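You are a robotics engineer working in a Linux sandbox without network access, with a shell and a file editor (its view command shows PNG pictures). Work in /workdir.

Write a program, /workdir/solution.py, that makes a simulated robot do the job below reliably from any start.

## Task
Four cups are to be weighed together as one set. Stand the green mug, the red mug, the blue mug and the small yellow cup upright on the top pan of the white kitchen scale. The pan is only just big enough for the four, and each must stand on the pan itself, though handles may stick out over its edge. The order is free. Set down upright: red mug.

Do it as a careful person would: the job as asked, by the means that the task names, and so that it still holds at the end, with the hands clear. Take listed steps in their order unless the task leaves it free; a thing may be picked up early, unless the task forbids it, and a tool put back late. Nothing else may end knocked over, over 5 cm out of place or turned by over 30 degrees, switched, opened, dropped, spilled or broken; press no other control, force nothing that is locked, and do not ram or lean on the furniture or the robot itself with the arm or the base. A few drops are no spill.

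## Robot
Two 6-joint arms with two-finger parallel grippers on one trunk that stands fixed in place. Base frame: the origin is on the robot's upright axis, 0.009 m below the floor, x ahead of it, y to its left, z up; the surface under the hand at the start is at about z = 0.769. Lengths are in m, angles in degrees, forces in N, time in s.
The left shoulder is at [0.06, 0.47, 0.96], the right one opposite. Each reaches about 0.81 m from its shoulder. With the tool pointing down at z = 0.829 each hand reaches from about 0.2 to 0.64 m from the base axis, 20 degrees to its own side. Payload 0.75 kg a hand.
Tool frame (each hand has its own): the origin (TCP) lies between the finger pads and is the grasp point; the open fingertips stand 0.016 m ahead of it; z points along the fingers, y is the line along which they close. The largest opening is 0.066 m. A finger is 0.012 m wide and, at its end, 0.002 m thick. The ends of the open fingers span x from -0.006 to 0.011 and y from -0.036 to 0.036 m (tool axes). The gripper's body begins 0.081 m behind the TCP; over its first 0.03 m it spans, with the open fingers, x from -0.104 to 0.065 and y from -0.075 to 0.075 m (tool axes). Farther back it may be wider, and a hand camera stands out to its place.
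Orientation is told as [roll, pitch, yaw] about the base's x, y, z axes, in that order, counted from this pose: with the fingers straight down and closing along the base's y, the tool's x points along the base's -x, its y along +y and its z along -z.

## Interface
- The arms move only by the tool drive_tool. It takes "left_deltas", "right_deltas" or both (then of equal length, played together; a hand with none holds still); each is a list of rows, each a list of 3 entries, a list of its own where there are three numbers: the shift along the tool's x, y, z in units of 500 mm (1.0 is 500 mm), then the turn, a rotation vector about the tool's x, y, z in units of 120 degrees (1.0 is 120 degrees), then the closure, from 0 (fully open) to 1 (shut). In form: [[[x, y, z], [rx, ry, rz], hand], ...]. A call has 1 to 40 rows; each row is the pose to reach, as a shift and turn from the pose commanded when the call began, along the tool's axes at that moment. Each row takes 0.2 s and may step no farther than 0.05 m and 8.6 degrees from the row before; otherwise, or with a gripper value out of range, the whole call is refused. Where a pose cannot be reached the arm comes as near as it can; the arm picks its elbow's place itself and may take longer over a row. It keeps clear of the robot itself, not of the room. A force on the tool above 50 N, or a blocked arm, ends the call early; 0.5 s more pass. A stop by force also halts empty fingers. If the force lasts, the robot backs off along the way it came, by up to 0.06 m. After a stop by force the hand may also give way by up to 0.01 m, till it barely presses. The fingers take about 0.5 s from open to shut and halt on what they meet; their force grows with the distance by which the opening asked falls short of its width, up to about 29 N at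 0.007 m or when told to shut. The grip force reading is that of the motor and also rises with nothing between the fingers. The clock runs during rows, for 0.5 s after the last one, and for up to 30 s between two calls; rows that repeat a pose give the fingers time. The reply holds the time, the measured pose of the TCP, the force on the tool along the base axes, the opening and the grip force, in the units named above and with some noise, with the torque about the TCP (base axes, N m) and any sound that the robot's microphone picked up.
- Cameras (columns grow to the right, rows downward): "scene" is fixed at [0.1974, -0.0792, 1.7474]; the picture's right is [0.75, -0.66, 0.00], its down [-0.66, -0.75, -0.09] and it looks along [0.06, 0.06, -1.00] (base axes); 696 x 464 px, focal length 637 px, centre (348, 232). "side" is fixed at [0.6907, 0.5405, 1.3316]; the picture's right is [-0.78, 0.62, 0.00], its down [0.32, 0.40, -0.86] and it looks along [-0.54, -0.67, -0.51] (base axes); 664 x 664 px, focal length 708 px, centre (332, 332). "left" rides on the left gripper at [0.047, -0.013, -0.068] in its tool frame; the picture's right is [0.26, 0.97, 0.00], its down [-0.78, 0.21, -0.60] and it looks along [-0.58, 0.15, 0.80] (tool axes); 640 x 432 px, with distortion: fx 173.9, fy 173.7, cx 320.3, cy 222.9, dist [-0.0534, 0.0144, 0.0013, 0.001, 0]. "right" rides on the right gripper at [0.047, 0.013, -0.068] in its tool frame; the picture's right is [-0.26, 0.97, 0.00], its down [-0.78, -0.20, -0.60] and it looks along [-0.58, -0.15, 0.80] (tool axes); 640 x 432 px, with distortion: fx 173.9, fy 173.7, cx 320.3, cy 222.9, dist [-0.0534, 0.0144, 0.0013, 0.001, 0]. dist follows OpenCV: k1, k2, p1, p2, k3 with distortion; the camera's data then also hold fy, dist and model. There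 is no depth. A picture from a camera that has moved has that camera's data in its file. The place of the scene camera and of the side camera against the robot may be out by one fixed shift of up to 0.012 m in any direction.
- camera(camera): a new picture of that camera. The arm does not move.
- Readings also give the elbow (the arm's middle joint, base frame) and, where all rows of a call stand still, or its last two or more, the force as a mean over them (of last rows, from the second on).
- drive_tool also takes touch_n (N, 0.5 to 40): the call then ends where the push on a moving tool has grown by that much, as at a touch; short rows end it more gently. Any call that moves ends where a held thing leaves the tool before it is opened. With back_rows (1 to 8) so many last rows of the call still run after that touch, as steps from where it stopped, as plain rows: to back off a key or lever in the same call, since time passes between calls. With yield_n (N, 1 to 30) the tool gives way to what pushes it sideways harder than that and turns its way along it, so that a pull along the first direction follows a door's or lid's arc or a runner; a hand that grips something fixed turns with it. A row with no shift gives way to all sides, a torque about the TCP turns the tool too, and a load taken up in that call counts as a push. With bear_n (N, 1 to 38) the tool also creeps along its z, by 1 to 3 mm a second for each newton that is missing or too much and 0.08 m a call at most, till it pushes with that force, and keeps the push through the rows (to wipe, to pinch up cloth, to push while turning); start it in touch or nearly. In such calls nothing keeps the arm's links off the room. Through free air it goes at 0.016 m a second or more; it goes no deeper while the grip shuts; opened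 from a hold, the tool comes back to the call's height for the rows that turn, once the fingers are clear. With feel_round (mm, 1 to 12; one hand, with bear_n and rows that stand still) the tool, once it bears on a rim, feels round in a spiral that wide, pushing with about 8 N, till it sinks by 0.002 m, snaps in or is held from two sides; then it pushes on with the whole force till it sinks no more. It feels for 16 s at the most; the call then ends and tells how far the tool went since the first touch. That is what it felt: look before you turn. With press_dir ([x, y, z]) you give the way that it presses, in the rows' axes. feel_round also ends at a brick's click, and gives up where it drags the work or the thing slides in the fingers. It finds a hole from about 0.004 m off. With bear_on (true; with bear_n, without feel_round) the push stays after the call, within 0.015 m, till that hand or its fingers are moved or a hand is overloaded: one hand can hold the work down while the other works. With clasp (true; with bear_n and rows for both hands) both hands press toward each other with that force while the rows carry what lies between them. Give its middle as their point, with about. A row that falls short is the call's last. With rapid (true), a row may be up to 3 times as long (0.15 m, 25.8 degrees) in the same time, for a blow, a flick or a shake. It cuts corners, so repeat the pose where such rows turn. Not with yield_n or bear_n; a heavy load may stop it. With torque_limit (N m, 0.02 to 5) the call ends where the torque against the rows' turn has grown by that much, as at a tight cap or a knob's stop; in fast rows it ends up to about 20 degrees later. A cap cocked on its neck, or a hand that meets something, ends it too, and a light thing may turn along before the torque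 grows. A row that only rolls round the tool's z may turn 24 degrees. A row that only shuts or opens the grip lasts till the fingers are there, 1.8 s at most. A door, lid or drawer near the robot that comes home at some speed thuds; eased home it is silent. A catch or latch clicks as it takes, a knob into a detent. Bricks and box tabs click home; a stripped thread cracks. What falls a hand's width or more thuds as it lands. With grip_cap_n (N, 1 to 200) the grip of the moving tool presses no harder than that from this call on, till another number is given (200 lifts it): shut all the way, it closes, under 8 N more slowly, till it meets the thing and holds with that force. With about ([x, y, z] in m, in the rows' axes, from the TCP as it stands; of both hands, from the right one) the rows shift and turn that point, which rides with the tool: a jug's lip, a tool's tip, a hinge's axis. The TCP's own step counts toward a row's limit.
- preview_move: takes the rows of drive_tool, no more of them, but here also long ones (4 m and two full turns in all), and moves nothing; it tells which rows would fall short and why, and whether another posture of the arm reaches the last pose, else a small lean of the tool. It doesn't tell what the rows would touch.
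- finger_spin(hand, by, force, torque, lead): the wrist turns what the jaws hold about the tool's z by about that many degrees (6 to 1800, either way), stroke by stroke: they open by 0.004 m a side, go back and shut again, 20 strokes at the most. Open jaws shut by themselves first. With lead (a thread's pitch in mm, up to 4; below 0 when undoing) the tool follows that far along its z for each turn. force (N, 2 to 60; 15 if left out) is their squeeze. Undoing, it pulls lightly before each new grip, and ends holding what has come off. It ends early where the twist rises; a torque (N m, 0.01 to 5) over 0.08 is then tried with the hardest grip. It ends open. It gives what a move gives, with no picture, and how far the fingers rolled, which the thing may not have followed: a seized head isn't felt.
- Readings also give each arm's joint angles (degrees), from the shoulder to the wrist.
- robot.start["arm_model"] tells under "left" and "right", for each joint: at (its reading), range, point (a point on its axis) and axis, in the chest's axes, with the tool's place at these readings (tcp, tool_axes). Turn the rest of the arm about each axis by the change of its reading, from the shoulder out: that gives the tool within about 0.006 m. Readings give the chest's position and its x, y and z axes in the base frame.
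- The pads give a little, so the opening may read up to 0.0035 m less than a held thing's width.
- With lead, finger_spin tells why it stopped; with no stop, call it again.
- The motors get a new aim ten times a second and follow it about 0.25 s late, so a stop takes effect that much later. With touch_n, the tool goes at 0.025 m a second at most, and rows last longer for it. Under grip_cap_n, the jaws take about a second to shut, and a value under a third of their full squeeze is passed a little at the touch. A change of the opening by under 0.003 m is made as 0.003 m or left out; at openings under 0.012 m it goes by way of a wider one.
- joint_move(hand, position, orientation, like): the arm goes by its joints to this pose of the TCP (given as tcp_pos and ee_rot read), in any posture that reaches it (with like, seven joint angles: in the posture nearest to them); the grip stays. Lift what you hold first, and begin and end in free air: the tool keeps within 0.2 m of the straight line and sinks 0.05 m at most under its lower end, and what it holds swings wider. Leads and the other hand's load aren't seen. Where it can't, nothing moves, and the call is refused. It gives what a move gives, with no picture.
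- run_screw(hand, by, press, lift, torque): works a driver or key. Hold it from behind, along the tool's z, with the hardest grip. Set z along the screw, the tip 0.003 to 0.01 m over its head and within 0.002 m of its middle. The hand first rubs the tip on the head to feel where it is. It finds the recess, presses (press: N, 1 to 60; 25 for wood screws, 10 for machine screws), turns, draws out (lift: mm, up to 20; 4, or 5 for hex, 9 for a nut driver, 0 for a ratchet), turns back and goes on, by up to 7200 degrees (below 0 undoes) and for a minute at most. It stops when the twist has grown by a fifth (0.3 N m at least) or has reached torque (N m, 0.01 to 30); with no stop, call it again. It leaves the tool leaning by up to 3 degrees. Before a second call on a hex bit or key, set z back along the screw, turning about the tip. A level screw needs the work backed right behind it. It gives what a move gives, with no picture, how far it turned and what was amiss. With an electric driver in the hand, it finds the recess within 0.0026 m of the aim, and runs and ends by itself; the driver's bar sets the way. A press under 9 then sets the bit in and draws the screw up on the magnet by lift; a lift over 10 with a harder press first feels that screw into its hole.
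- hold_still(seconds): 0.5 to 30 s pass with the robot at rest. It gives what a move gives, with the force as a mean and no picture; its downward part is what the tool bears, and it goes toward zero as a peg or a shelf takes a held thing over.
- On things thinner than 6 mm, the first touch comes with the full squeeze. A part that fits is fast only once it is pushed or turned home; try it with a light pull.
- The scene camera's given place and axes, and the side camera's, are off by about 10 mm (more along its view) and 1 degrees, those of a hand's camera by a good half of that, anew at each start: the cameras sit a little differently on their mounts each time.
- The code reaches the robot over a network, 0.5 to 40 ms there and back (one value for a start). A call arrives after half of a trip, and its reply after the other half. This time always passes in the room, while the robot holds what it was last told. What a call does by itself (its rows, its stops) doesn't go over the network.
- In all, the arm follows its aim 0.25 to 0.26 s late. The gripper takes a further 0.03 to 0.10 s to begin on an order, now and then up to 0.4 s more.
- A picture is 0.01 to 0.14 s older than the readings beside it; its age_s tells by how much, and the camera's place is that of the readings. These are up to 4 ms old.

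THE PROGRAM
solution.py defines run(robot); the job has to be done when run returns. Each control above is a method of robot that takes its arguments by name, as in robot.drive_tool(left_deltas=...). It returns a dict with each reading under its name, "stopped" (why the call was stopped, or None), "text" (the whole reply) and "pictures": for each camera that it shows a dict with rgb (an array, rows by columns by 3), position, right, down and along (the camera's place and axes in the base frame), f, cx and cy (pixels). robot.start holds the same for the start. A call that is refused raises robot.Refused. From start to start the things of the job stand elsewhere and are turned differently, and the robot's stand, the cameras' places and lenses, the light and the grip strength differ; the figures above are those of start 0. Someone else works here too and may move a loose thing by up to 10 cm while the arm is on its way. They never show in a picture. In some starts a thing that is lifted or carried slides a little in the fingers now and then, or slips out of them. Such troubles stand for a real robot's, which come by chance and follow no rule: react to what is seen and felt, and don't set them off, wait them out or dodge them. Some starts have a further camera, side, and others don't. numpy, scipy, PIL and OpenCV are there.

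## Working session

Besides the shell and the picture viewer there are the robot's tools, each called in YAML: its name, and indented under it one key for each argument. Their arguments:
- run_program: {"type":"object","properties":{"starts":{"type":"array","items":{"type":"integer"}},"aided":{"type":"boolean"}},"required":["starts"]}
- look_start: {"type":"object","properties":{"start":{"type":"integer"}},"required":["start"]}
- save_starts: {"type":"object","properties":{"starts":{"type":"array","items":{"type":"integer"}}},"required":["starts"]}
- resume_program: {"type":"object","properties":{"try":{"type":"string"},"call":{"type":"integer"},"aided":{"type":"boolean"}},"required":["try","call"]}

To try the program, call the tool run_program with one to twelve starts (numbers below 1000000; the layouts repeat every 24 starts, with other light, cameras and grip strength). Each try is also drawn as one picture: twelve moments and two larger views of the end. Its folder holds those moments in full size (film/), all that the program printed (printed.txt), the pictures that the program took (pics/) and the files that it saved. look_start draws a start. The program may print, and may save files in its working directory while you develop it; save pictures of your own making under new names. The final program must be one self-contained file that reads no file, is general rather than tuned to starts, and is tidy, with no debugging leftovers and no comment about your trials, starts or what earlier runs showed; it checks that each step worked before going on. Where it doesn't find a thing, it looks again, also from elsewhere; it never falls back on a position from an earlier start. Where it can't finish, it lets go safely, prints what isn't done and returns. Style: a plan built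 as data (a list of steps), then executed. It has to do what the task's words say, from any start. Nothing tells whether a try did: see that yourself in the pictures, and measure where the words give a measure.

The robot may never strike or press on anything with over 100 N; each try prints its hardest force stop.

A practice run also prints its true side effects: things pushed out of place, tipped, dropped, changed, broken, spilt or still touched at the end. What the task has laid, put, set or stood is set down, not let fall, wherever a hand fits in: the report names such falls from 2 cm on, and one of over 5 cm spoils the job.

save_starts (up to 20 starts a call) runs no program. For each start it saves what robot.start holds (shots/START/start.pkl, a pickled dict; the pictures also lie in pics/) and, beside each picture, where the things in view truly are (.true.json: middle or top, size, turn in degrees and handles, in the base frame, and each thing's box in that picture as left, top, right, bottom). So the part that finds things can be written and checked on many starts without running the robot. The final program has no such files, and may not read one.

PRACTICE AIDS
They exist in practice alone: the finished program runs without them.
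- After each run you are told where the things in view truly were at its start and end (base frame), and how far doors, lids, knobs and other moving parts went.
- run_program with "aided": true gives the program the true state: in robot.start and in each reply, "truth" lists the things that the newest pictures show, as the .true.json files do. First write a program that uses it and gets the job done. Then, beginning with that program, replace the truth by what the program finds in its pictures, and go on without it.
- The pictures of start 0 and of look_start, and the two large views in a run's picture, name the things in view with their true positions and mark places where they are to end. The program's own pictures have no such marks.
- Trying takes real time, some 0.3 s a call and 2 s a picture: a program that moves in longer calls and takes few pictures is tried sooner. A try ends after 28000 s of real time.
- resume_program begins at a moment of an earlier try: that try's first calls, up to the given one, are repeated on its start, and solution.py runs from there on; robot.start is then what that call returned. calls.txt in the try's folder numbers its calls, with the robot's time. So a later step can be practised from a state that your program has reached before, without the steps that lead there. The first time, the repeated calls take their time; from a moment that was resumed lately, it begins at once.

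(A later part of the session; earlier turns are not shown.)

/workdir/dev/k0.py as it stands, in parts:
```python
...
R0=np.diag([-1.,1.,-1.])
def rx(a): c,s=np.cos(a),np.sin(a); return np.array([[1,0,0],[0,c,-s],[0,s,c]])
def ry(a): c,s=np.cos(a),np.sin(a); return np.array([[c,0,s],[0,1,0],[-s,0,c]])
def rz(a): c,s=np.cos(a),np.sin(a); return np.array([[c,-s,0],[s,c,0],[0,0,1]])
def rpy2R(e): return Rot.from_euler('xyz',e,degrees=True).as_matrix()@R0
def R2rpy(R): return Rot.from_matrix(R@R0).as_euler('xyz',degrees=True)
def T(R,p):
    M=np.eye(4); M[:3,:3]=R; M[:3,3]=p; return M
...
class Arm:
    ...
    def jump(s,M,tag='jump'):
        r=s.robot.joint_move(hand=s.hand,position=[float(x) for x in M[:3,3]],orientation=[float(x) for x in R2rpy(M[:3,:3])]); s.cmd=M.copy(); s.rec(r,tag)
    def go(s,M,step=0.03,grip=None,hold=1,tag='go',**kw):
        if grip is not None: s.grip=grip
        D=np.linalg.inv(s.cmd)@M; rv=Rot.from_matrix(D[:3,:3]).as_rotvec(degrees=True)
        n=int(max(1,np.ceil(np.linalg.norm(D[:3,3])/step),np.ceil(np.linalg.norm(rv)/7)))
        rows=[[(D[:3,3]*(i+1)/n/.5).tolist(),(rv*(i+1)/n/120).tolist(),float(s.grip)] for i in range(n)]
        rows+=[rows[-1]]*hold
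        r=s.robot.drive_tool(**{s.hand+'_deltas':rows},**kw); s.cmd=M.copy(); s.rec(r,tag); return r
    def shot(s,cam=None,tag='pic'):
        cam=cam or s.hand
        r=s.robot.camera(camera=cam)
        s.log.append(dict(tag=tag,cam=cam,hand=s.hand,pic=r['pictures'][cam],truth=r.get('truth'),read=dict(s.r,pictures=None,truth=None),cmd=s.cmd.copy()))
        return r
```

```bash
cd /workdir; cat > dev/a2.py <<'E'
import sys; sys.path.insert(0,'/workdir/dev')
from k0 import *
np.set_printoptions(linewidth=200,precision=3,suppress=True)
log=pickle.load(open(f'/workdir/runs/004_start0/log.pkl','rb'))
for e in log[102:]:
    if 'pic' not in e:
        print(e['t'],e['stopped'],e['cmd'][:3,3],R2rpy(e['cmd'][:3,:3]),e['left_tcp_pos'],e['left_ee_rot'],e['left_joint angles'],[ (k,e[k]) for k in e if not k.startswith(('left_','right_','chest')) and k not in('t','stopped','cmd','tag','hand','grip')])
E
python3 dev/a2.py
```

```text
98.8 None [0.45 0.05 0.97] [ -0.322 -14.997 -38.758] [0.4484, 0.0504, 0.9553] [-0.2, -13.3, -39.3] [47.8, 36.6, 0.0, 56.3, -1.9, 73.9, 8.8] [("left joints allow a turn about the tool's z of", [180.0, -160.0])]
99.7 None [0.45 0.05 0.97] [ -0. -15. -40.] [0.4484, 0.0504, 0.9553] [-0.1, -13.3, -39.8] [47.8, 36.6, 0.0, 56.3, -1.9, 73.9, 8.3] [("left joints allow a turn about the tool's z of", [180.0, -160.0])]
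101.5 None [0.4 0.  1. ] [0. 0. 0.] [0.4183, 0.0194, 0.979] [-0.4, -3.7, -12.7] [52.2, 55.6, 0.0, 15.4, -2.1, 105.9, 38.8] [('left hand out of reach, approached as far as the arm can', 'row 5 (row 5: the arm is stretched; short by 0.003 m and 2.0 degrees)'), ("left joints allow a turn about the tool's z of", [210.0, -130.0])]
102.2 None [0.45 0.   0.95] [  0.   0. -45.] [0.418, 0.0165, 0.9784] [-0.5, -4.1, -15.9] [52.4, 55.9, 0.0, 14.9, -2.1, 105.7, 35.8] [('left hand out of reach, approached as far as the arm can', 'row 1 (row 1: the arm is stretched; short by 0.005 m and 3.0 degrees)'), ("left joints allow a turn about the tool's z of", [210.0, -140.0])]
103.9 None [0.45 0.   0.95] [ -0. -25. -45.] [0.4198, 0.0173, 0.9578] [0.9, -27.5, -16.2] [57.9, 32.5, 0.0, 66.3, -21.2, 62.2, 48.7] [("left joints allow a turn about the tool's z of", [220.0, -120.0])]
107.5 None [0.45 0.   0.95] [ 0.  0. 45.] [0.4173, 0.0163, 0.9736] [-3.8, 0.1, 73.6] [52.5, 55.5, 0.0, 16.6, -2.2, 104.8, 125.5] [("left joints allow a turn about the tool's z of", [300.0, -50.0])]
113.5 None [0.42 0.05 0.95] [   0.    0. -135.] [0.3692, 0.0464, 0.9553] [2.6, 1.0, -105.5] [54.8, 34.8, 0.0, 58.6, -2.4, 85.3, -50.6] [("left joints allow a turn about the tool's z of", [120.0, -220.0])]
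116.9 None [0.35 0.1  0.95] [  0.  10. -45.] [0.2844, 0.057, 0.9525] [1.0, 6.8, -15.9] [59.8, 27.9, 0.0, 71.0, 4.0, 86.7, 43.3] [("left joints allow a turn about the tool's z of", [210.0, -130.0])]
118.2 None [0.3  0.15 0.95] [  0.   0. -45.] [0.2169, 0.076, 0.9518] [0.6, -3.2, -16.1] [69.7, 14.2, 0.0, 92.2, -3.0, 72.2, 54.4] [("left joints allow a turn about the tool's z of", [230.0, -120.0])]
121.0 None [0.55 0.   0.95] [  0. -30. -45.] [0.501, 0.0654, 0.9799] [-0.6, -33.5, -15.6] [48.0, 30.7, 0.0, 67.1, -20.6, 54.6, 40.1] [("left joints allow a turn about the tool's z of", [210.0, -130.0])]
122.8 None [0.42 0.   0.92] [ 15.   0. -45.] [0.4161, 0.0171, 0.9497] [12.1, -9.4, -16.2] [57.1, 58.9, 0.0, 16.0, -15.8, 105.6, 37.6] [('left hand out of reach, approached as far as the arm can', 'row 5 (row 5: the arm is stretched; short by 0.025 m and 6.0 degrees)'), ("left joints allow a turn about the tool's z of", [210.0, -140.0])]
124.5 None [0.42 0.   0.92] [-15.   0. -45.] [0.4135, 0.0156, 0.931] [-16.9, -8.0, -16.7] [48.6, 36.2, 0.0, 62.7, 11.2, 65.8, 27.4] [("left joints allow a turn about the tool's z of", [200.0, -140.0])]
126.8 None [0.4 0.  1. ] [0. 0. 0.] [0.3852, 0.0152, 1.0286] [-9.3, -4.8, 28.5] [55.8, 38.3, 0.0, 38.8, -3.8, 93.1, 83.3] [("left joints allow a turn about the tool's z of", [250.0, -90.0])]
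128.8 None [0.35 0.5  1.1 ] [0. 0. 0.] [0.3549, 0.4999, 1.0926] [0.1, 1.1, 0.1] [-5.7, -10.9, 0.0, 95.8, -0.2, 96.2, -5.6] []
```

```bash
cd /workdir; cat > dev/mm.py <<'E'
import sys, cv2, numpy as np
# usage: mm.py out cols scale files...
out,cols,sc=sys.argv[1],int(sys.argv[2]),float(sys.argv[3])
ims=[]
for f in sys.argv[4:]:
    im=cv2.imread(f); im=cv2.resize(im,(int(640*sc),int(432*sc)),interpolation=cv2.INTER_AREA if sc<1 else cv2.INTER_CUBIC)
    cv2.putText(im,'/'.join(f.split('/')[-3:])[-34:].replace('pics/','').replace('.png',''),(3,14),0,0.45,(0,255,255),1); ims.append(im)
while len(ims)%cols: ims.append(ims[0]*0)
cv2.imwrite(out,np.vstack([np.hstack(ims[i:i+cols]) for i in range(0,len(ims),cols)]))
E
ls runs/004_start0/pics/*.png; python3 dev/mm.py dev/p.png 2 1 $(ls runs/004_start0/pics/1*left.png | sed -n '1p;3p;4p;5p;6p;8p')
```

```text
runs/004_start0/pics/000_left.png
runs/004_start0/pics/000_right.png
runs/004_start0/pics/000_scene.png
runs/004_start0/pics/000_side.png
runs/004_start0/pics/123_left.png
runs/004_start0/pics/126_left.png
runs/004_start0/pics/128_left.png
runs/004_start0/pics/130_left.png
runs/004_start0/pics/133_left.png
runs/004_start0/pics/135_left.png
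runs/004_start0/pics/137_left.png
runs/004_start0/pics/140_left.png
runs/004_start0/pics/142_left.png
runs/004_start0/pics/144_left.png
runs/004_start0/pics/146_left.png
runs/004_start0/pics/149_scene.png
runs/004_start0/pics/150_side.png
```

View /workdir/dev/p.png

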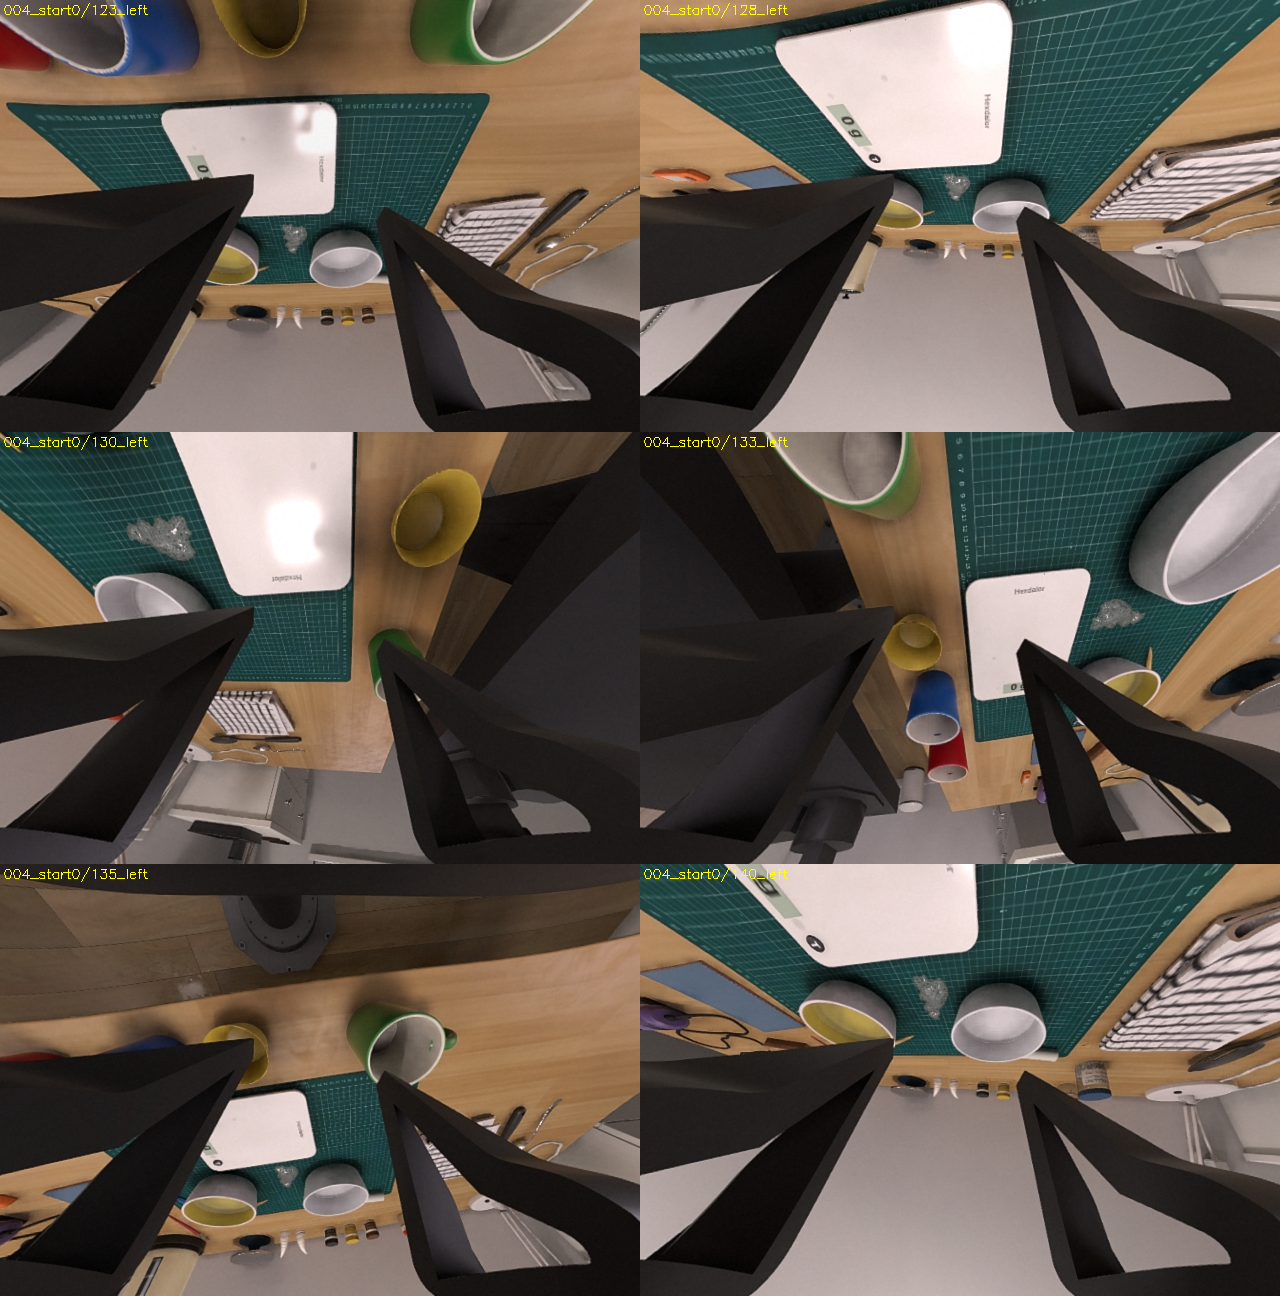

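```bash
cd /workdir; python3 - <<'E'
import cv2, numpy as np
a=cv2.imread('runs/004_start0/pics/150_side.png')[270:580,20:450]
a=cv2.resize(a,None,fx=3.4,fy=3.4,interpolation=cv2.INTER_CUBIC)
cv2.imwrite('dev/p.png',a)
E
```

```text
(no output)
```

View /workdir/dev/p.png

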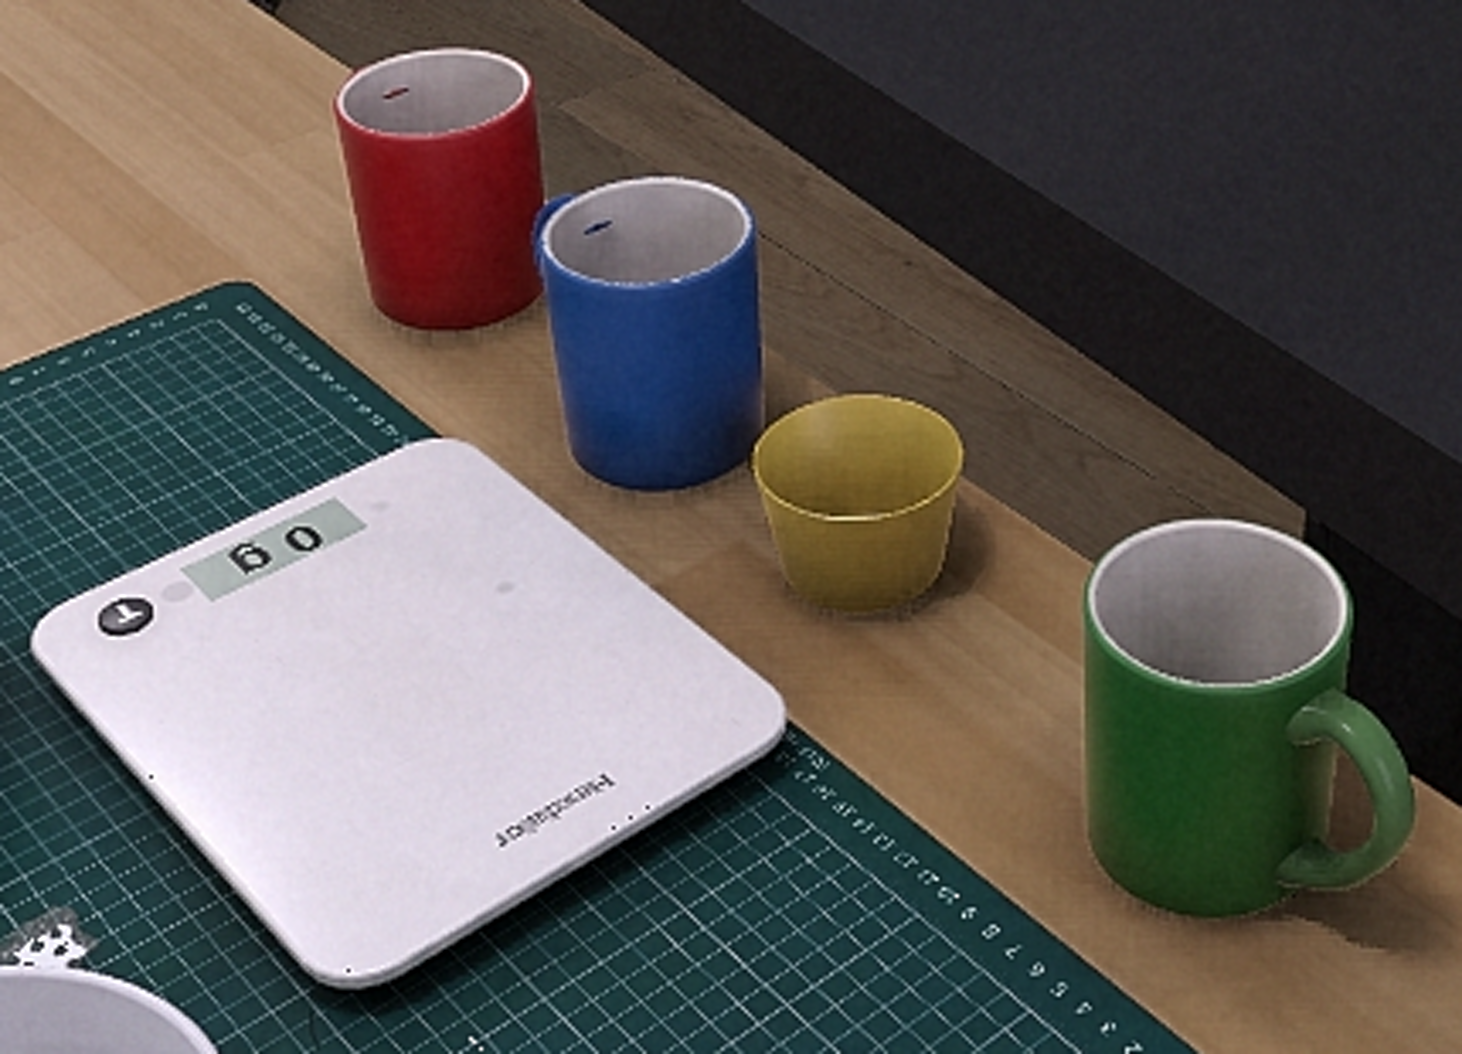

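```bash
cd /workdir; cat > dev/k1.py <<'E'
def toolR(phi,lean,tilt=0.):
    """closing axis y along azimuth phi; lean: tip swings toward -x_tool (away from camera)"""
    return rz(phi-np.pi/2)@R0@ry(-lean)@rx(tilt)
def things(r):
    out={}
    tr=r['truth']; tr=tr['things'] if isinstance(tr,dict) and 'things' in tr else tr
    return tr
def cupsof(tr):
    c=[]
    for t in tr:
        if 'mug' in t['name'] or t['name']=='weighing cup':
            p=np.array(t['centre'])
            if 'mug' in t['name']:
                h=np.array(t['handles'][0])-p; h[2]=0; p=p-0.019*h/np.linalg.norm(h)
            c.append((t['name'],p.round(4).tolist(),t['yaw'],t['tilt'],t['foot_top_z']))
    return c
E
cat > dev/e2.py <<'E'
def run(robot):
    log=[]; D=np.radians
    L=Arm(robot,'left',log); Rr=Arm(robot,'right',log)
    Rr.jump(T(rpy2R([0,0,0]),[0.35,-0.5,1.1]))
    L.jump(T(rpy2R([0,0,-20]),[0.35,0.4,1.05]))
    r=L.shot('scene'); tr=things(r); cups=cupsof(tr); print(cups)
    pan=[t for t in tr if t['name']=='kitchen scale pan'][0]; pc=np.array(pan['top']); py=D(pan['yaw'])
    green=max([c for c in cups if c[0]=='mug'],key=lambda c:c[1][1]); yel=[c for c in cups if c[0]=='weighing cup'][0]
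    def rep(tag,cam='left'):
        r=L.shot(cam,tag); print(tag,L.r['t'],L.r['stopped'],'cmd',L.cmd[:3,3].round(4),R2rpy(L.cmd[:3,:3]).round(1),L.r['left_tcp_pos'],L.r['left_ee_rot'],'F',L.r['left_ft_force'],'open',L.r['left_opening'],L.r['left_grasp_force'])
        if cam=='side': print('     ',[c for c in cupsof(things(r)) if c[1][1]>-0.1])
    for c,rad,depth,phi,lean,slot,phi2,tilt in [(green,0.037,0.018,D(30),D(20),(0.041,0.041),D(50),0),(yel,0.035,0.008,D(90),D(10),(-0.041,0.041),D(90),0)]:
        top=c[4][1]; H=top-c[4][0]
        g=np.array([c[1][0]+rad*np.cos(phi),c[1][1]+rad*np.sin(phi),top-depth]); R=toolR(phi,lean,tilt)
        L.go(T(R,[g[0],g[1],0.97]),grip=0.3); 
        L.go(T(R,g+[0,0,0.07])); rep('above')
        L.go(T(R,g+[0,0,0.008]),step=0.015); rep('at'); rep('at','side')
        L.go(L.cmd,grip=1.0,hold=5); rep('shut'); rep('shut','side')
        L.go(T(R,g+[0,0,0.07]),step=0.015); rep('lift'); rep('lift','side')
        s=pc+rz(py)@[slot[0],slot[1],0]
        g2=s+[rad*np.cos(phi2),rad*np.sin(phi2),H-depth]; R2=toolR(phi2,lean,tilt)
        if c is yel: L.go(T(R2,g2+[-0.02,0,0.04]),step=0.02)
        L.go(T(R2,g2+[0,0,0.04]),step=0.02); rep('over'); rep('over','side')
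        for dz in [0.025,0.015,0.01,0.005,0.0]:
            L.go(T(R2,g2+[0,0,dz]),step=0.01); rep('down%g'%dz,'side')
        rep('down')
        L.go(L.cmd,grip=0.6,hold=4); rep('open'); rep('open','side')
        L.go(T(R2,g2+[0,0,0.10]),step=0.02); rep('up'); rep('up','side')
    pickle.dump(log,open('log.pkl','wb'))
E
cat dev/k0.py dev/k1.py dev/e2.py > solution.py
```

```text
(no output)
```

run_program:
  starts: [14]
  aided: true

```text
start 14: the program ran to its end; ended at 47 s after 68 calls; force stops 0; side effects: none; picture: runs/005_start14/film.png
truly, at the start (base frame, m): weighing cup middle [0.289, 0.02, 0.786], turned -179.0 degrees; kitchen scale pan top [0.433, -0.049, 0.782], turned 0.0 degrees; rinsing mug middle [0.278, -0.156, 0.808], turned -90.0 degrees; mug middle [0.279, -0.306, 0.808], turned -90.0 degrees; mug middle [0.278, 0.17, 0.808], turned 90.0 degrees; kitchen scale tare button middle [0.488, -0.153, 0.783], slid to -0.0 (shut 0.0, open 0.002); green bowl middle [0.609, -0.187, 0.794], turned -90.0 degrees; kitchen scale middle [0.433, -0.067, 0.773], turned 0.0 degrees; ceramic tile middle [0.584, -0.457, 0.764], turned -85.0 degrees; ball-ended modelling tool middle [0.663, -0.307, 0.768], turned 18.0 degrees; cutting mat middle [0.568, -0.057, 0.762], turned -90.0 degrees; plastic lump middle [0.594, -0.038, 0.769]; wooden modelling stick middle [0.728, -0.187, 0.767], turned -66.0 degrees; white bowl middle [0.637, 0.068, 0.794], turned -90.0 degrees; probe thermometer middle [0.51, -0.687, 0.769], turned -90.0 degrees; sanding block middle [0.739, -0.522, 0.776], turned -108.0 degrees
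truly, at the end (base frame, m): weighing cup middle [0.393, -0.004, 0.807], turned -177.0 degrees; kitchen scale pan top [0.433, -0.049, 0.782], turned 0.0 degrees; rinsing mug middle [0.278, -0.156, 0.808], turned -90.0 degrees; mug middle [0.279, -0.306, 0.808], turned -90.0 degrees; mug middle [0.467, 0.005, 0.829], turned 122.0 degrees; kitchen scale middle [0.433, -0.067, 0.773], turned 0.0 degrees; kitchen scale tare button middle [0.488, -0.153, 0.783], slid to -0.0 (shut 0.0, open 0.002); cutting mat middle [0.568, -0.057, 0.762], turned -90.0 degrees; plastic lump middle [0.594, -0.038, 0.769]; white bowl middle [0.637, 0.068, 0.794], turned -90.0 degrees; green bowl middle [0.609, -0.187, 0.794], turned -90.0 degrees; probe thermometer middle [0.51, -0.687, 0.769], turned -90.0 degrees; plastic roller middle [0.745, 0.108, 0.777], turned -99.0 degrees; ceramic tile middle [0.584, -0.457, 0.764], turned -85.0 degrees; wooden modelling stick middle [0.728, -0.187, 0.767], turned -66.0 degrees; checked tea towel middle [0.62, 0.367, 0.772], its own corners [[0.505, 0.45, 0.764], [0.503, 0.44, 0.77], [0.498, 0.434, 0.775], [0.516, 0.453, 0.778]], 26% lying open
truly, parts that move: kitchen scale tare button slides from 0 (shut) to 2 (open) mm: -0 at the start, -0 to -0 on the way, -0 at the end
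8, -9.5, -0.3] F [-14.4, 20.9, -1.4] open 0.0017 32.1
      [('weighing cup', [0.389, 0.0, 0.828], -176.0, 9, [0.797, 0.859]), ('mug', [0.4773, -0.011, 0.829], 122.0, 0, [0.782, 0.877])]
down0.025 39.3 None cmd [0.392 0.027 0.849] [  0. -10.   0.] [0.3898, 0.0283, 0.8434] [0.7, -9.5, -0.5] F [-3.4, 5.5, 4.1] open 0.0017 31.5
      [('weighing cup', [0.39, -0.002, 0.816], -176.0, 9, [0.785, 0.847]), ('mug', [0.4773, -0.011, 0.829], 122.0, 0, [0.782, 0.877])]
down0.015 40.3 None cmd [0.392 0.027 0.839] [  0. -10.   0.] [0.391, 0.0266, 0.8378] [0.2, -9.7, -0.5] F [2.4, -5.2, 6.3] open 0.0017 31.8
      [('weighing cup', [0.391, -0.005, 0.81], -176.0, 8, [0.78, 0.841]), ('mug', [0.4773, -0.011, 0.829], 122.0, 0, [0.782, 0.877])]
down0.01 41.2 None cmd [0.392 0.027 0.834] [  0. -10.   0.] [0.3914, 0.0261, 0.8367] [0.0, -10.0, -0.5] F [2.4, -5.4, 10.2] open 0.0017 32.2
      [('weighing cup', [0.392, -0.005, 0.81], -177.0, 7, [0.78, 0.84]), ('mug', [0.4773, -0.011, 0.829], 122.0, 0, [0.782, 0.877])]
down0.005 42.2 None cmd [0.392 0.027 0.829] [  0. -10.   0.] [0.3926, 0.0261, 0.8343] [-0.3, -10.3, -0.4] F [3.3, -4.9, 12.5] open 0.002 32.8
      [('weighing cup', [0.393, -0.006, 0.809], -177.0, 5, [0.781, 0.837]), ('mug', [0.4773, -0.011, 0.829], 122.0, 0, [0.782, 0.877])]
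down0 43.2 None cmd [0.392 0.027 0.824] [  0. -10.   0.] [0.393, 0.0255, 0.8329] [-0.5, -10.4, -0.3] F [-0.5, 0.3, 14.1] open 0.0023 32.4
      [('weighing cup', [0.393, -0.007, 0.808], -177.0, 3, [0.781, 0.836]), ('mug', [0.4773, -0.011, 0.829], 122.0, 0, [0.782, 0.877])]
down 43.2 None cmd [0.392 0.027 0.824] [  0. -10.   0.] [0.393, 0.0255, 0.8329] [-0.5, -10.4, -0.3] F [-0.5, 0.3, 14.1] open 0.0023 32.4
open 45.1 None cmd [0.392 0.027 0.824] [  0. -10.   0.] [0.3913, 0.0277, 0.8212] [0.3, -9.7, 0.0] F [2.5, -4.0, 4.4] open 0.0261 0.1
open 45.1 None cmd [0.392 0.027 0.824] [  0. -10.   0.] [0.3913, 0.0277, 0.8212] [0.3, -9.7, 0.0] F [2.5, -4.0, 4.4] open 0.0261 0.1
      [('weighing cup', [0.393, -0.006, 0.807], -177.0, 0, [0.782, 0.832]), ('mug', [0.4773, -0.011, 0.829], 122.0, 0, [0.782, 0.877])]
up 46.9 None cmd [0.392 0.027 0.924] [  0. -10.   0.] [0.3882, 0.032, 0.8919] [2.8, -8.0, -0.1] F [-2.7, 3.7, -9.5] open 0.0261 0.0
up 46.9 None cmd [0.392 0.027 0.924] [  0. -10.   0.] [0.3882, 0.032, 0.8919] [2.8, -8.0, -0.1] F [-2.7, 3.7, -9.5] open 0.0261 0.0
      [('weighing cup', [0.393, -0.004, 0.807], -177.0, 0, [0.782, 0.832]), ('mug', [0.4773, -0.011, 0.829], 122.0, 0, [0.782, 0.877])]
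```

```bash
cd /workdir; head -n 45 runs/005_start14/printed.txt | cut -c1-210 | uniq | sed "s/('weighing cup'/(Y/; s/('mug'/(M/"; ls runs/005_start14/pics/*left.png; python3 dev/mm.py dev/p.png 3 0.9 $(ls runs/005_start14/pics/*left.png | sed -n '2,7p;10,15p')
```

```text
[(Y, [0.289, 0.02, 0.786], -179.0, 0, [0.761, 0.811]), ('rinsing mug', [0.2776, -0.137, 0.808], -90.0, 0, [0.761, 0.856]), (M, [0.279, -0.287, 0.808], -90.0, 0, [0.761, 0.856]), ('mug', [0.2784
above 6.9 None cmd [0.3104 0.1695 0.908 ] [  0. -20. -60.] [0.3092, 0.1699, 0.9084] [0.1, -19.7, -60.1] F [0.4, -3.1, 8.0] open 0.0461 0.2
at 8.7 None cmd [0.3104 0.1695 0.846 ] [  0. -20. -60.] [0.3094, 0.1703, 0.8455] [0.0, -19.8, -60.0] F [1.4, -2.7, 6.9] open 0.0461 0.1
      [(Y, [0.289, 0.02, 0.786], -179.0, 0, [0.761, 0.811]), (M, [0.2784, 0.151, 0.808], 90.0, 0, [0.761, 0.856])]
shut 10.9 None cmd [0.3104 0.1695 0.846 ] [  0. -20. -60.] [0.3096, 0.1706, 0.8449] [0.0, -19.7, -60.0] F [0.1, 0.3, 6.1] open 0.0046 33.6
      [(Y, [0.289, 0.02, 0.786], -179.0, 0, [0.761, 0.811]), (M, [0.2781, 0.149, 0.809], 93.0, 1, [0.76, 0.857])]
lift 12.8 None cmd [0.3104 0.1695 0.908 ] [  0. -20. -60.] [0.3043, 0.1759, 0.8868] [-0.5, -16.9, -60.1] F [0.0, -0.2, -14.8] open 0.0043 33.0
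      [(Y, [0.289, 0.02, 0.786], -179.0, 0, [0.761, 0.811]), (M, [0.2711, 0.156, 0.852], 94.0, 3, [0.801, 0.902])]
over 16.0 None cmd [0.4978 0.0203 0.899 ] [  0. -20. -40.] [0.4927, 0.0219, 0.8848] [0.1, -18.2, -40.5] F [-23.6, 24.3, -5.7] open 0.0043 33.4
      [(Y, [0.289, 0.02, 0.786], -179.0, 0, [0.761, 0.811]), (M, [0.4684, -0.0085, 0.85], 113.0, 2, [0.801, 0.899])]
down0.025 17.3 None cmd [0.4978 0.0203 0.884 ] [  0. -20. -40.] [0.4953, 0.0208, 0.8748] [0.1, -18.8, -40.5] F [4.6, -5.2, 2.6] open 0.0043 32.9
      [(Y, [0.289, 0.02, 0.786], -179.0, 0, [0.761, 0.811]), (M, [0.4715, -0.0095, 0.84], 114.0, 2, [0.79, 0.889])]
down0.015 18.5 None cmd [0.4978 0.0203 0.874 ] [  0. -20. -40.] [0.4957, 0.0203, 0.8653] [0.1, -18.9, -40.5] F [4.5, -5.0, 3.6] open 0.0043 33.1
      [(Y, [0.289, 0.02, 0.786], -179.0, 0, [0.761, 0.811]), (M, [0.4714, -0.0105, 0.83], 114.0, 2, [0.781, 0.88])]
down0.01 19.5 None cmd [0.4978 0.0203 0.869 ] [  0. -20. -40.] [0.4972, 0.0194, 0.8652] [0.0, -19.5, -40.5] F [16.5, -18.5, 11.5] open 0.0043 33.0
      [(Y, [0.289, 0.02, 0.786], -179.0, 0, [0.761, 0.811]), (M, [0.4735, -0.0115, 0.83], 114.0, 2, [0.78, 0.88])]
down0.005 20.7 None cmd [0.4978 0.0203 0.864 ] [  0. -20. -40.] [0.4985, 0.0193, 0.8652] [-0.1, -20.0, -40.3] F [14.5, -16.6, 14.6] open 0.0043 32.9
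      [(Y, [0.289, 0.02, 0.786], -179.0, 0, [0.761, 0.811]), (M, [0.4744, -0.0125, 0.83], 114.0, 3, [0.779, 0.881])]
down0 21.7 None cmd [0.4978 0.0203 0.859 ] [  0. -20. -40.] [0.4991, 0.0191, 0.8653] [-0.1, -20.5, -40.2] F [13.5, -14.5, 17.7] open 0.0041 33.0
      [(Y, [0.289, 0.02, 0.786], -179.0, 0, [0.761, 0.811]), (M, [0.4758, -0.0123, 0.83], 114.0, 3, [0.779, 0.881])]
down 21.7 None cmd [0.4978 0.0203 0.859 ] [  0. -20. -40.] [0.4991, 0.0191, 0.8653] [-0.1, -20.5, -40.2] F [13.5, -14.5, 17.7] open 0.0041 33.0
open 23.5 None cmd [0.4978 0.0203 0.859 ] [  0. -20. -40.] [0.4973, 0.0207, 0.8559] [0.0, -19.6, -40.2] F [5.8, -6.1, 7.0] open 0.0264 0.1
      [(Y, [0.289, 0.02, 0.786], -179.0, 0, [0.761, 0.811]), (M, [0.4745, -0.014, 0.829], 117.0, 0, [0.782, 0.877])]
up 25.4 None cmd [0.4978 0.0203 0.959 ] [  0. -20. -40.] [0.4962, 0.0224, 0.9285] [0.3, -17.0, -40.2] F [-9.2, 8.9, -8.4] open 0.0261 0.0
      [(Y, [0.289, 0.02, 0.786], -179.0, 0, [0.761, 0.811]), (M, [0.4773, -0.011, 0.829], 122.0, 0, [0.782, 0.877])]
above 29.3 None cmd [0.289 0.055 0.873] [  0. -10.   0.] [0.2886, 0.0577, 0.8721] [0.3, -9.7, -0.1] F [1.7, -3.3, 5.5] open 0.0461 0.2
at 31.1 None cmd [0.289 0.055 0.811] [  0. -10.   0.] [0.2898, 0.056, 0.8091] [0.3, -9.8, 0.0] F [2.4, -3.5, 5.5] open 0.0461 0.1
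      [(Y, [0.289, 0.02, 0.786], -179.0, 0, [0.761, 0.811]), (M, [0.4773, -0.011, 0.829], 122.0, 0, [0.782, 0.877])]
shut 33.2 None cmd [0.289 0.055 0.811] [  0. -10.   0.] [0.2894, 0.0551, 0.8091] [0.2, -10.1, 0.1] F [1.5, -4.8, 7.0] open 0.0029 33.0
      [(Y, [0.29, 0.021, 0.786], -177.0, 0, [0.761, 0.811]), (M, [0.4773, -0.011, 0.829], 122.0, 0, [0.782, 0.877])]
lift 35.0 None cmd [0.289 0.055 0.873] [  0. -10.   0.] [0.284, 0.0635, 0.8486] [2.9, -8.7, -0.6] F [-1.8, 2.3, -10.0] open 0.002 32.6
      [(Y, [0.284, 0.034, 0.821], -176.0, 11, [0.788, 0.853]), (M, [0.4773, -0.011, 0.829], 122.0, 0, [0.782, 0.877])]
over 38.0 None cmd [0.392 0.027 0.864] [  0. -10.   0.] [0.3885, 0.0306, 0.8556] [0.8, -9.5, -0.3] F [-14.4, 20.9, -1.4] open 0.0017 32.1
      [(Y, [0.389, 0.0, 0.828], -176.0, 9, [0.797, 0.859]), (M, [0.4773, -0.011, 0.829], 122.0, 0, [0.782, 0.877])]
down0.025 39.3 None cmd [0.392 0.027 0.849] [  0. -10.   0.] [0.3898, 0.0283, 0.8434] [0.7, -9.5, -0.5] F [-3.4, 5.5, 4.1] open 0.0017 31.5
runs/005_start14/pics/000_left.png
runs/005_start14/pics/006_left.png
runs/005_start14/pics/009_left.png
runs/005_start14/pics/012_left.png
runs/005_start14/pics/015_left.png
runs/005_start14/pics/019_left.png
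runs/005_start14/pics/032_left.png
runs/005_start14/pics/034_left.png
runs/005_start14/pics/037_left.png
runs/005_start14/pics/042_left.png
runs/005_start14/pics/044_left.png
runs/005_start14/pics/048_left.png
runs/005_start14/pics/051_left.png
runs/005_start14/pics/055_left.png
runs/005_start14/pics/068_left.png
runs/005_start14/pics/071_left.png
runs/005_start14/pics/074_left.png
```

View /workdir/dev/p.png

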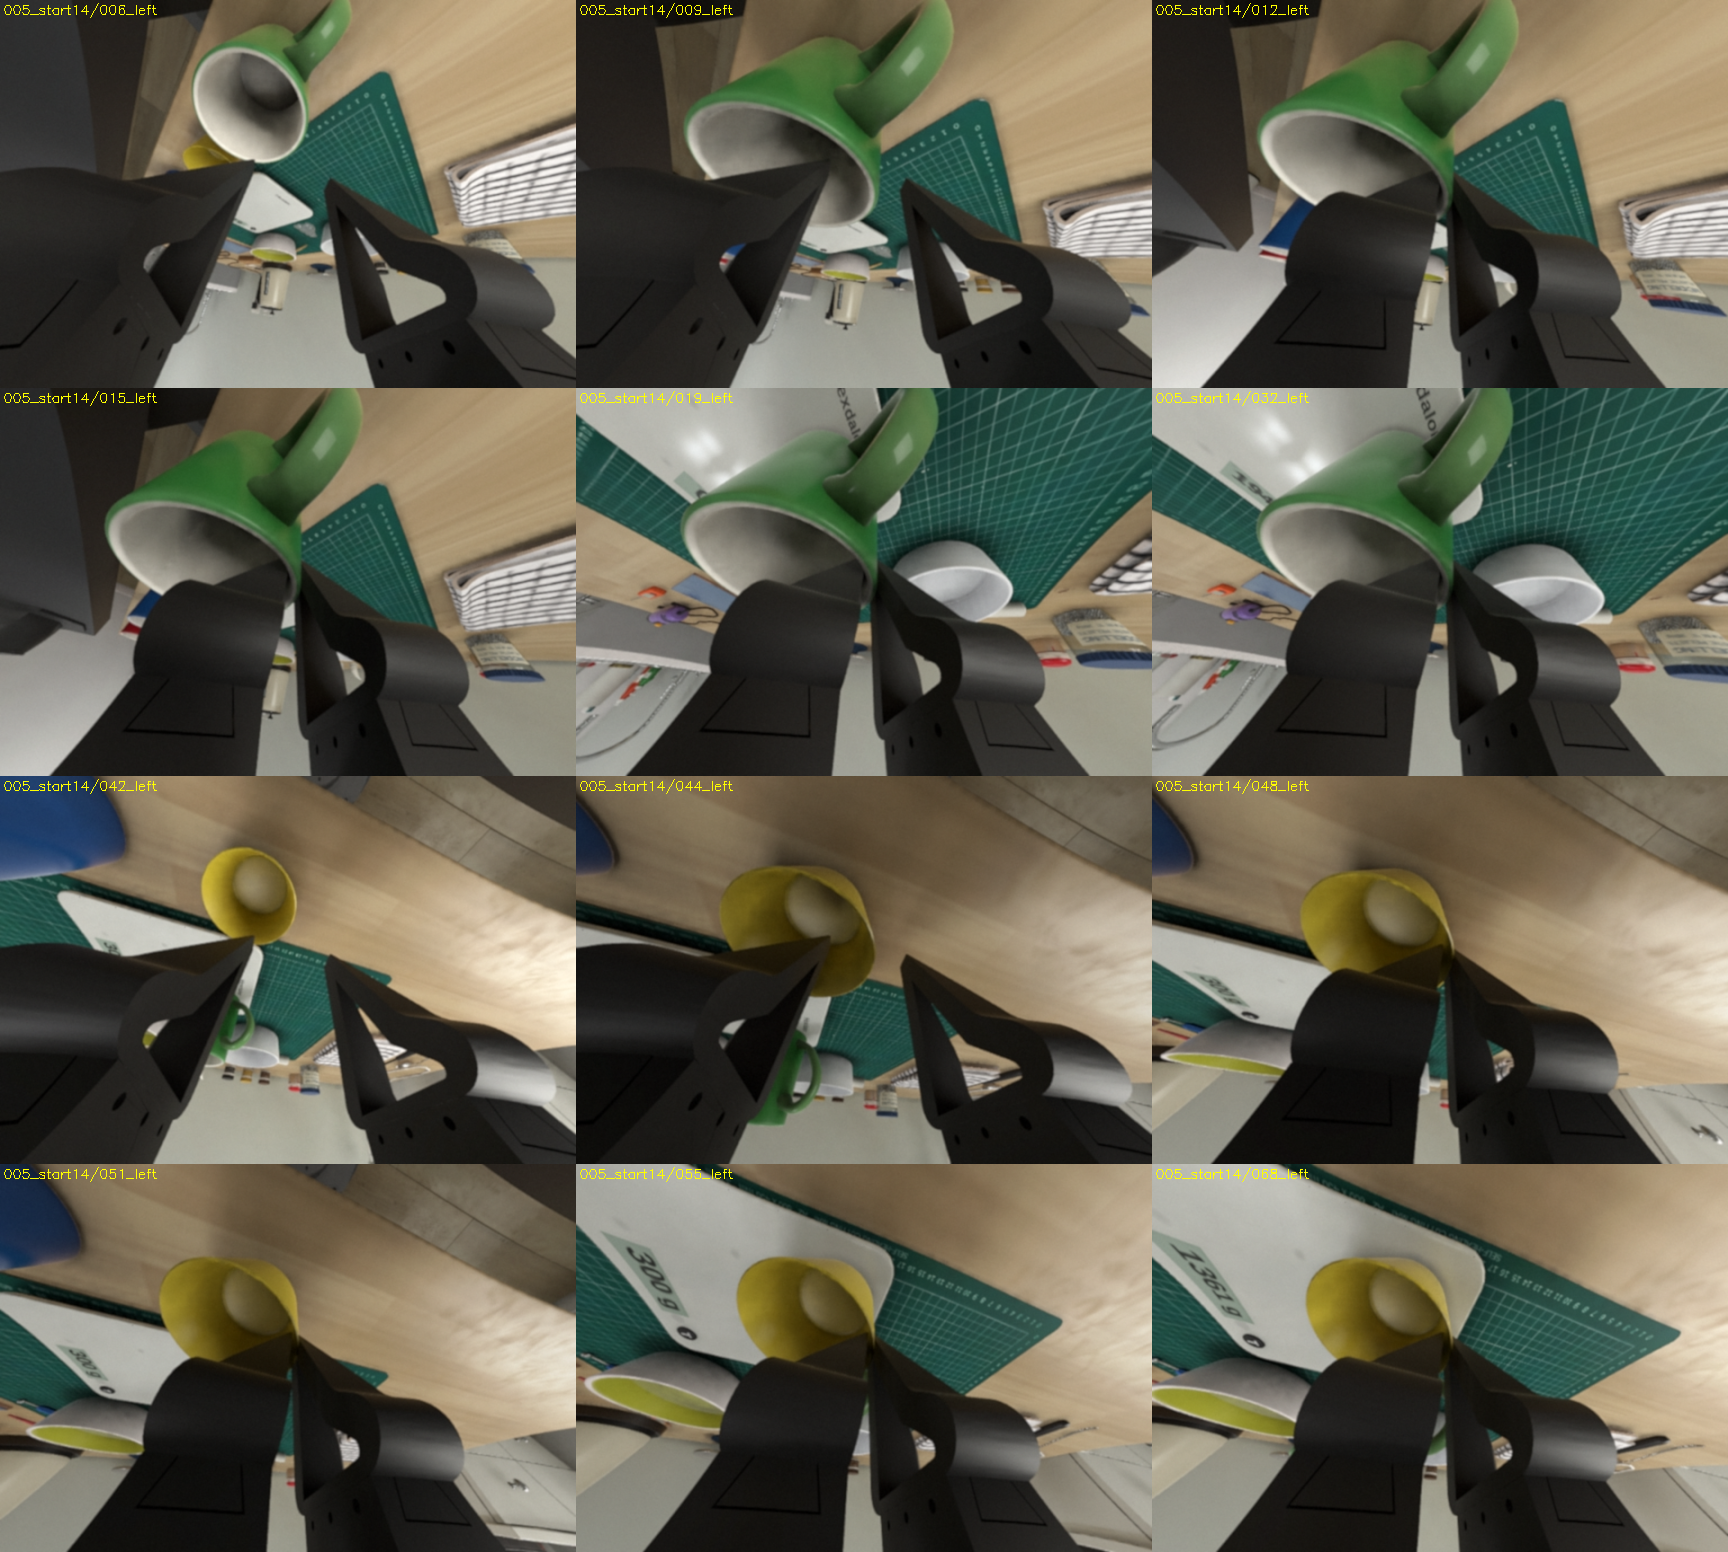

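```bash
cd /workdir; ls runs/005_start14/pics/*side.png | tr '\n' ' '; python3 - <<'E'
import cv2, numpy as np
P='runs/005_start14/pics/'
a=[cv2.imread(P+f) for f in ['030_side.png','035_side.png','038_side.png']]
a=np.hstack([cv2.resize(x,(600,600)) for x in a])
b=[cv2.imread(P+f) for f in ['032_left.png','034_left.png','037_left.png']]
b=np.hstack([cv2.resize(x,(600,405)) for x in b])
cv2.imwrite('dev/p.png',np.vstack([a,b]))
E
```

```text
runs/005_start14/pics/000_side.png runs/005_start14/pics/010_side.png runs/005_start14/pics/013_side.png runs/005_start14/pics/016_side.png runs/005_start14/pics/020_side.png runs/005_start14/pics/022_side.png runs/005_start14/pics/024_side.png runs/005_start14/pics/026_side.png runs/005_start14/pics/028_side.png runs/005_start14/pics/031_side.png runs/005_start14/pics/035_side.png runs/005_start14/pics/038_side.png runs/005_start14/pics/045_side.png runs/005_start14/pics/049_side.png runs/005_start14/pics/052_side.png runs/005_start14/pics/056_side.png runs/005_start14/pics/059_side.png runs/005_start14/pics/061_side.png runs/005_start14/pics/063_side.png runs/005_start14/pics/065_side.png runs/005_start14/pics/067_side.png runs/005_start14/pics/072_side.png runs/005_start14/pics/075_side.png [ WARN:0@0.007] global loadsave.cpp:275 findDecoder imread_('runs/005_start14/pics/030_side.png'): can't open/read file: check file path/integrity
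Traceback (most recent call last):
  File "<stdin>", line 4, in <module>
cv2.error: OpenCV(4.12.0) /io/opencv/modules/imgproc/src/resize.cpp:4208: error: (-215:Assertion failed) !ssize.empty() in function 'resize'
```

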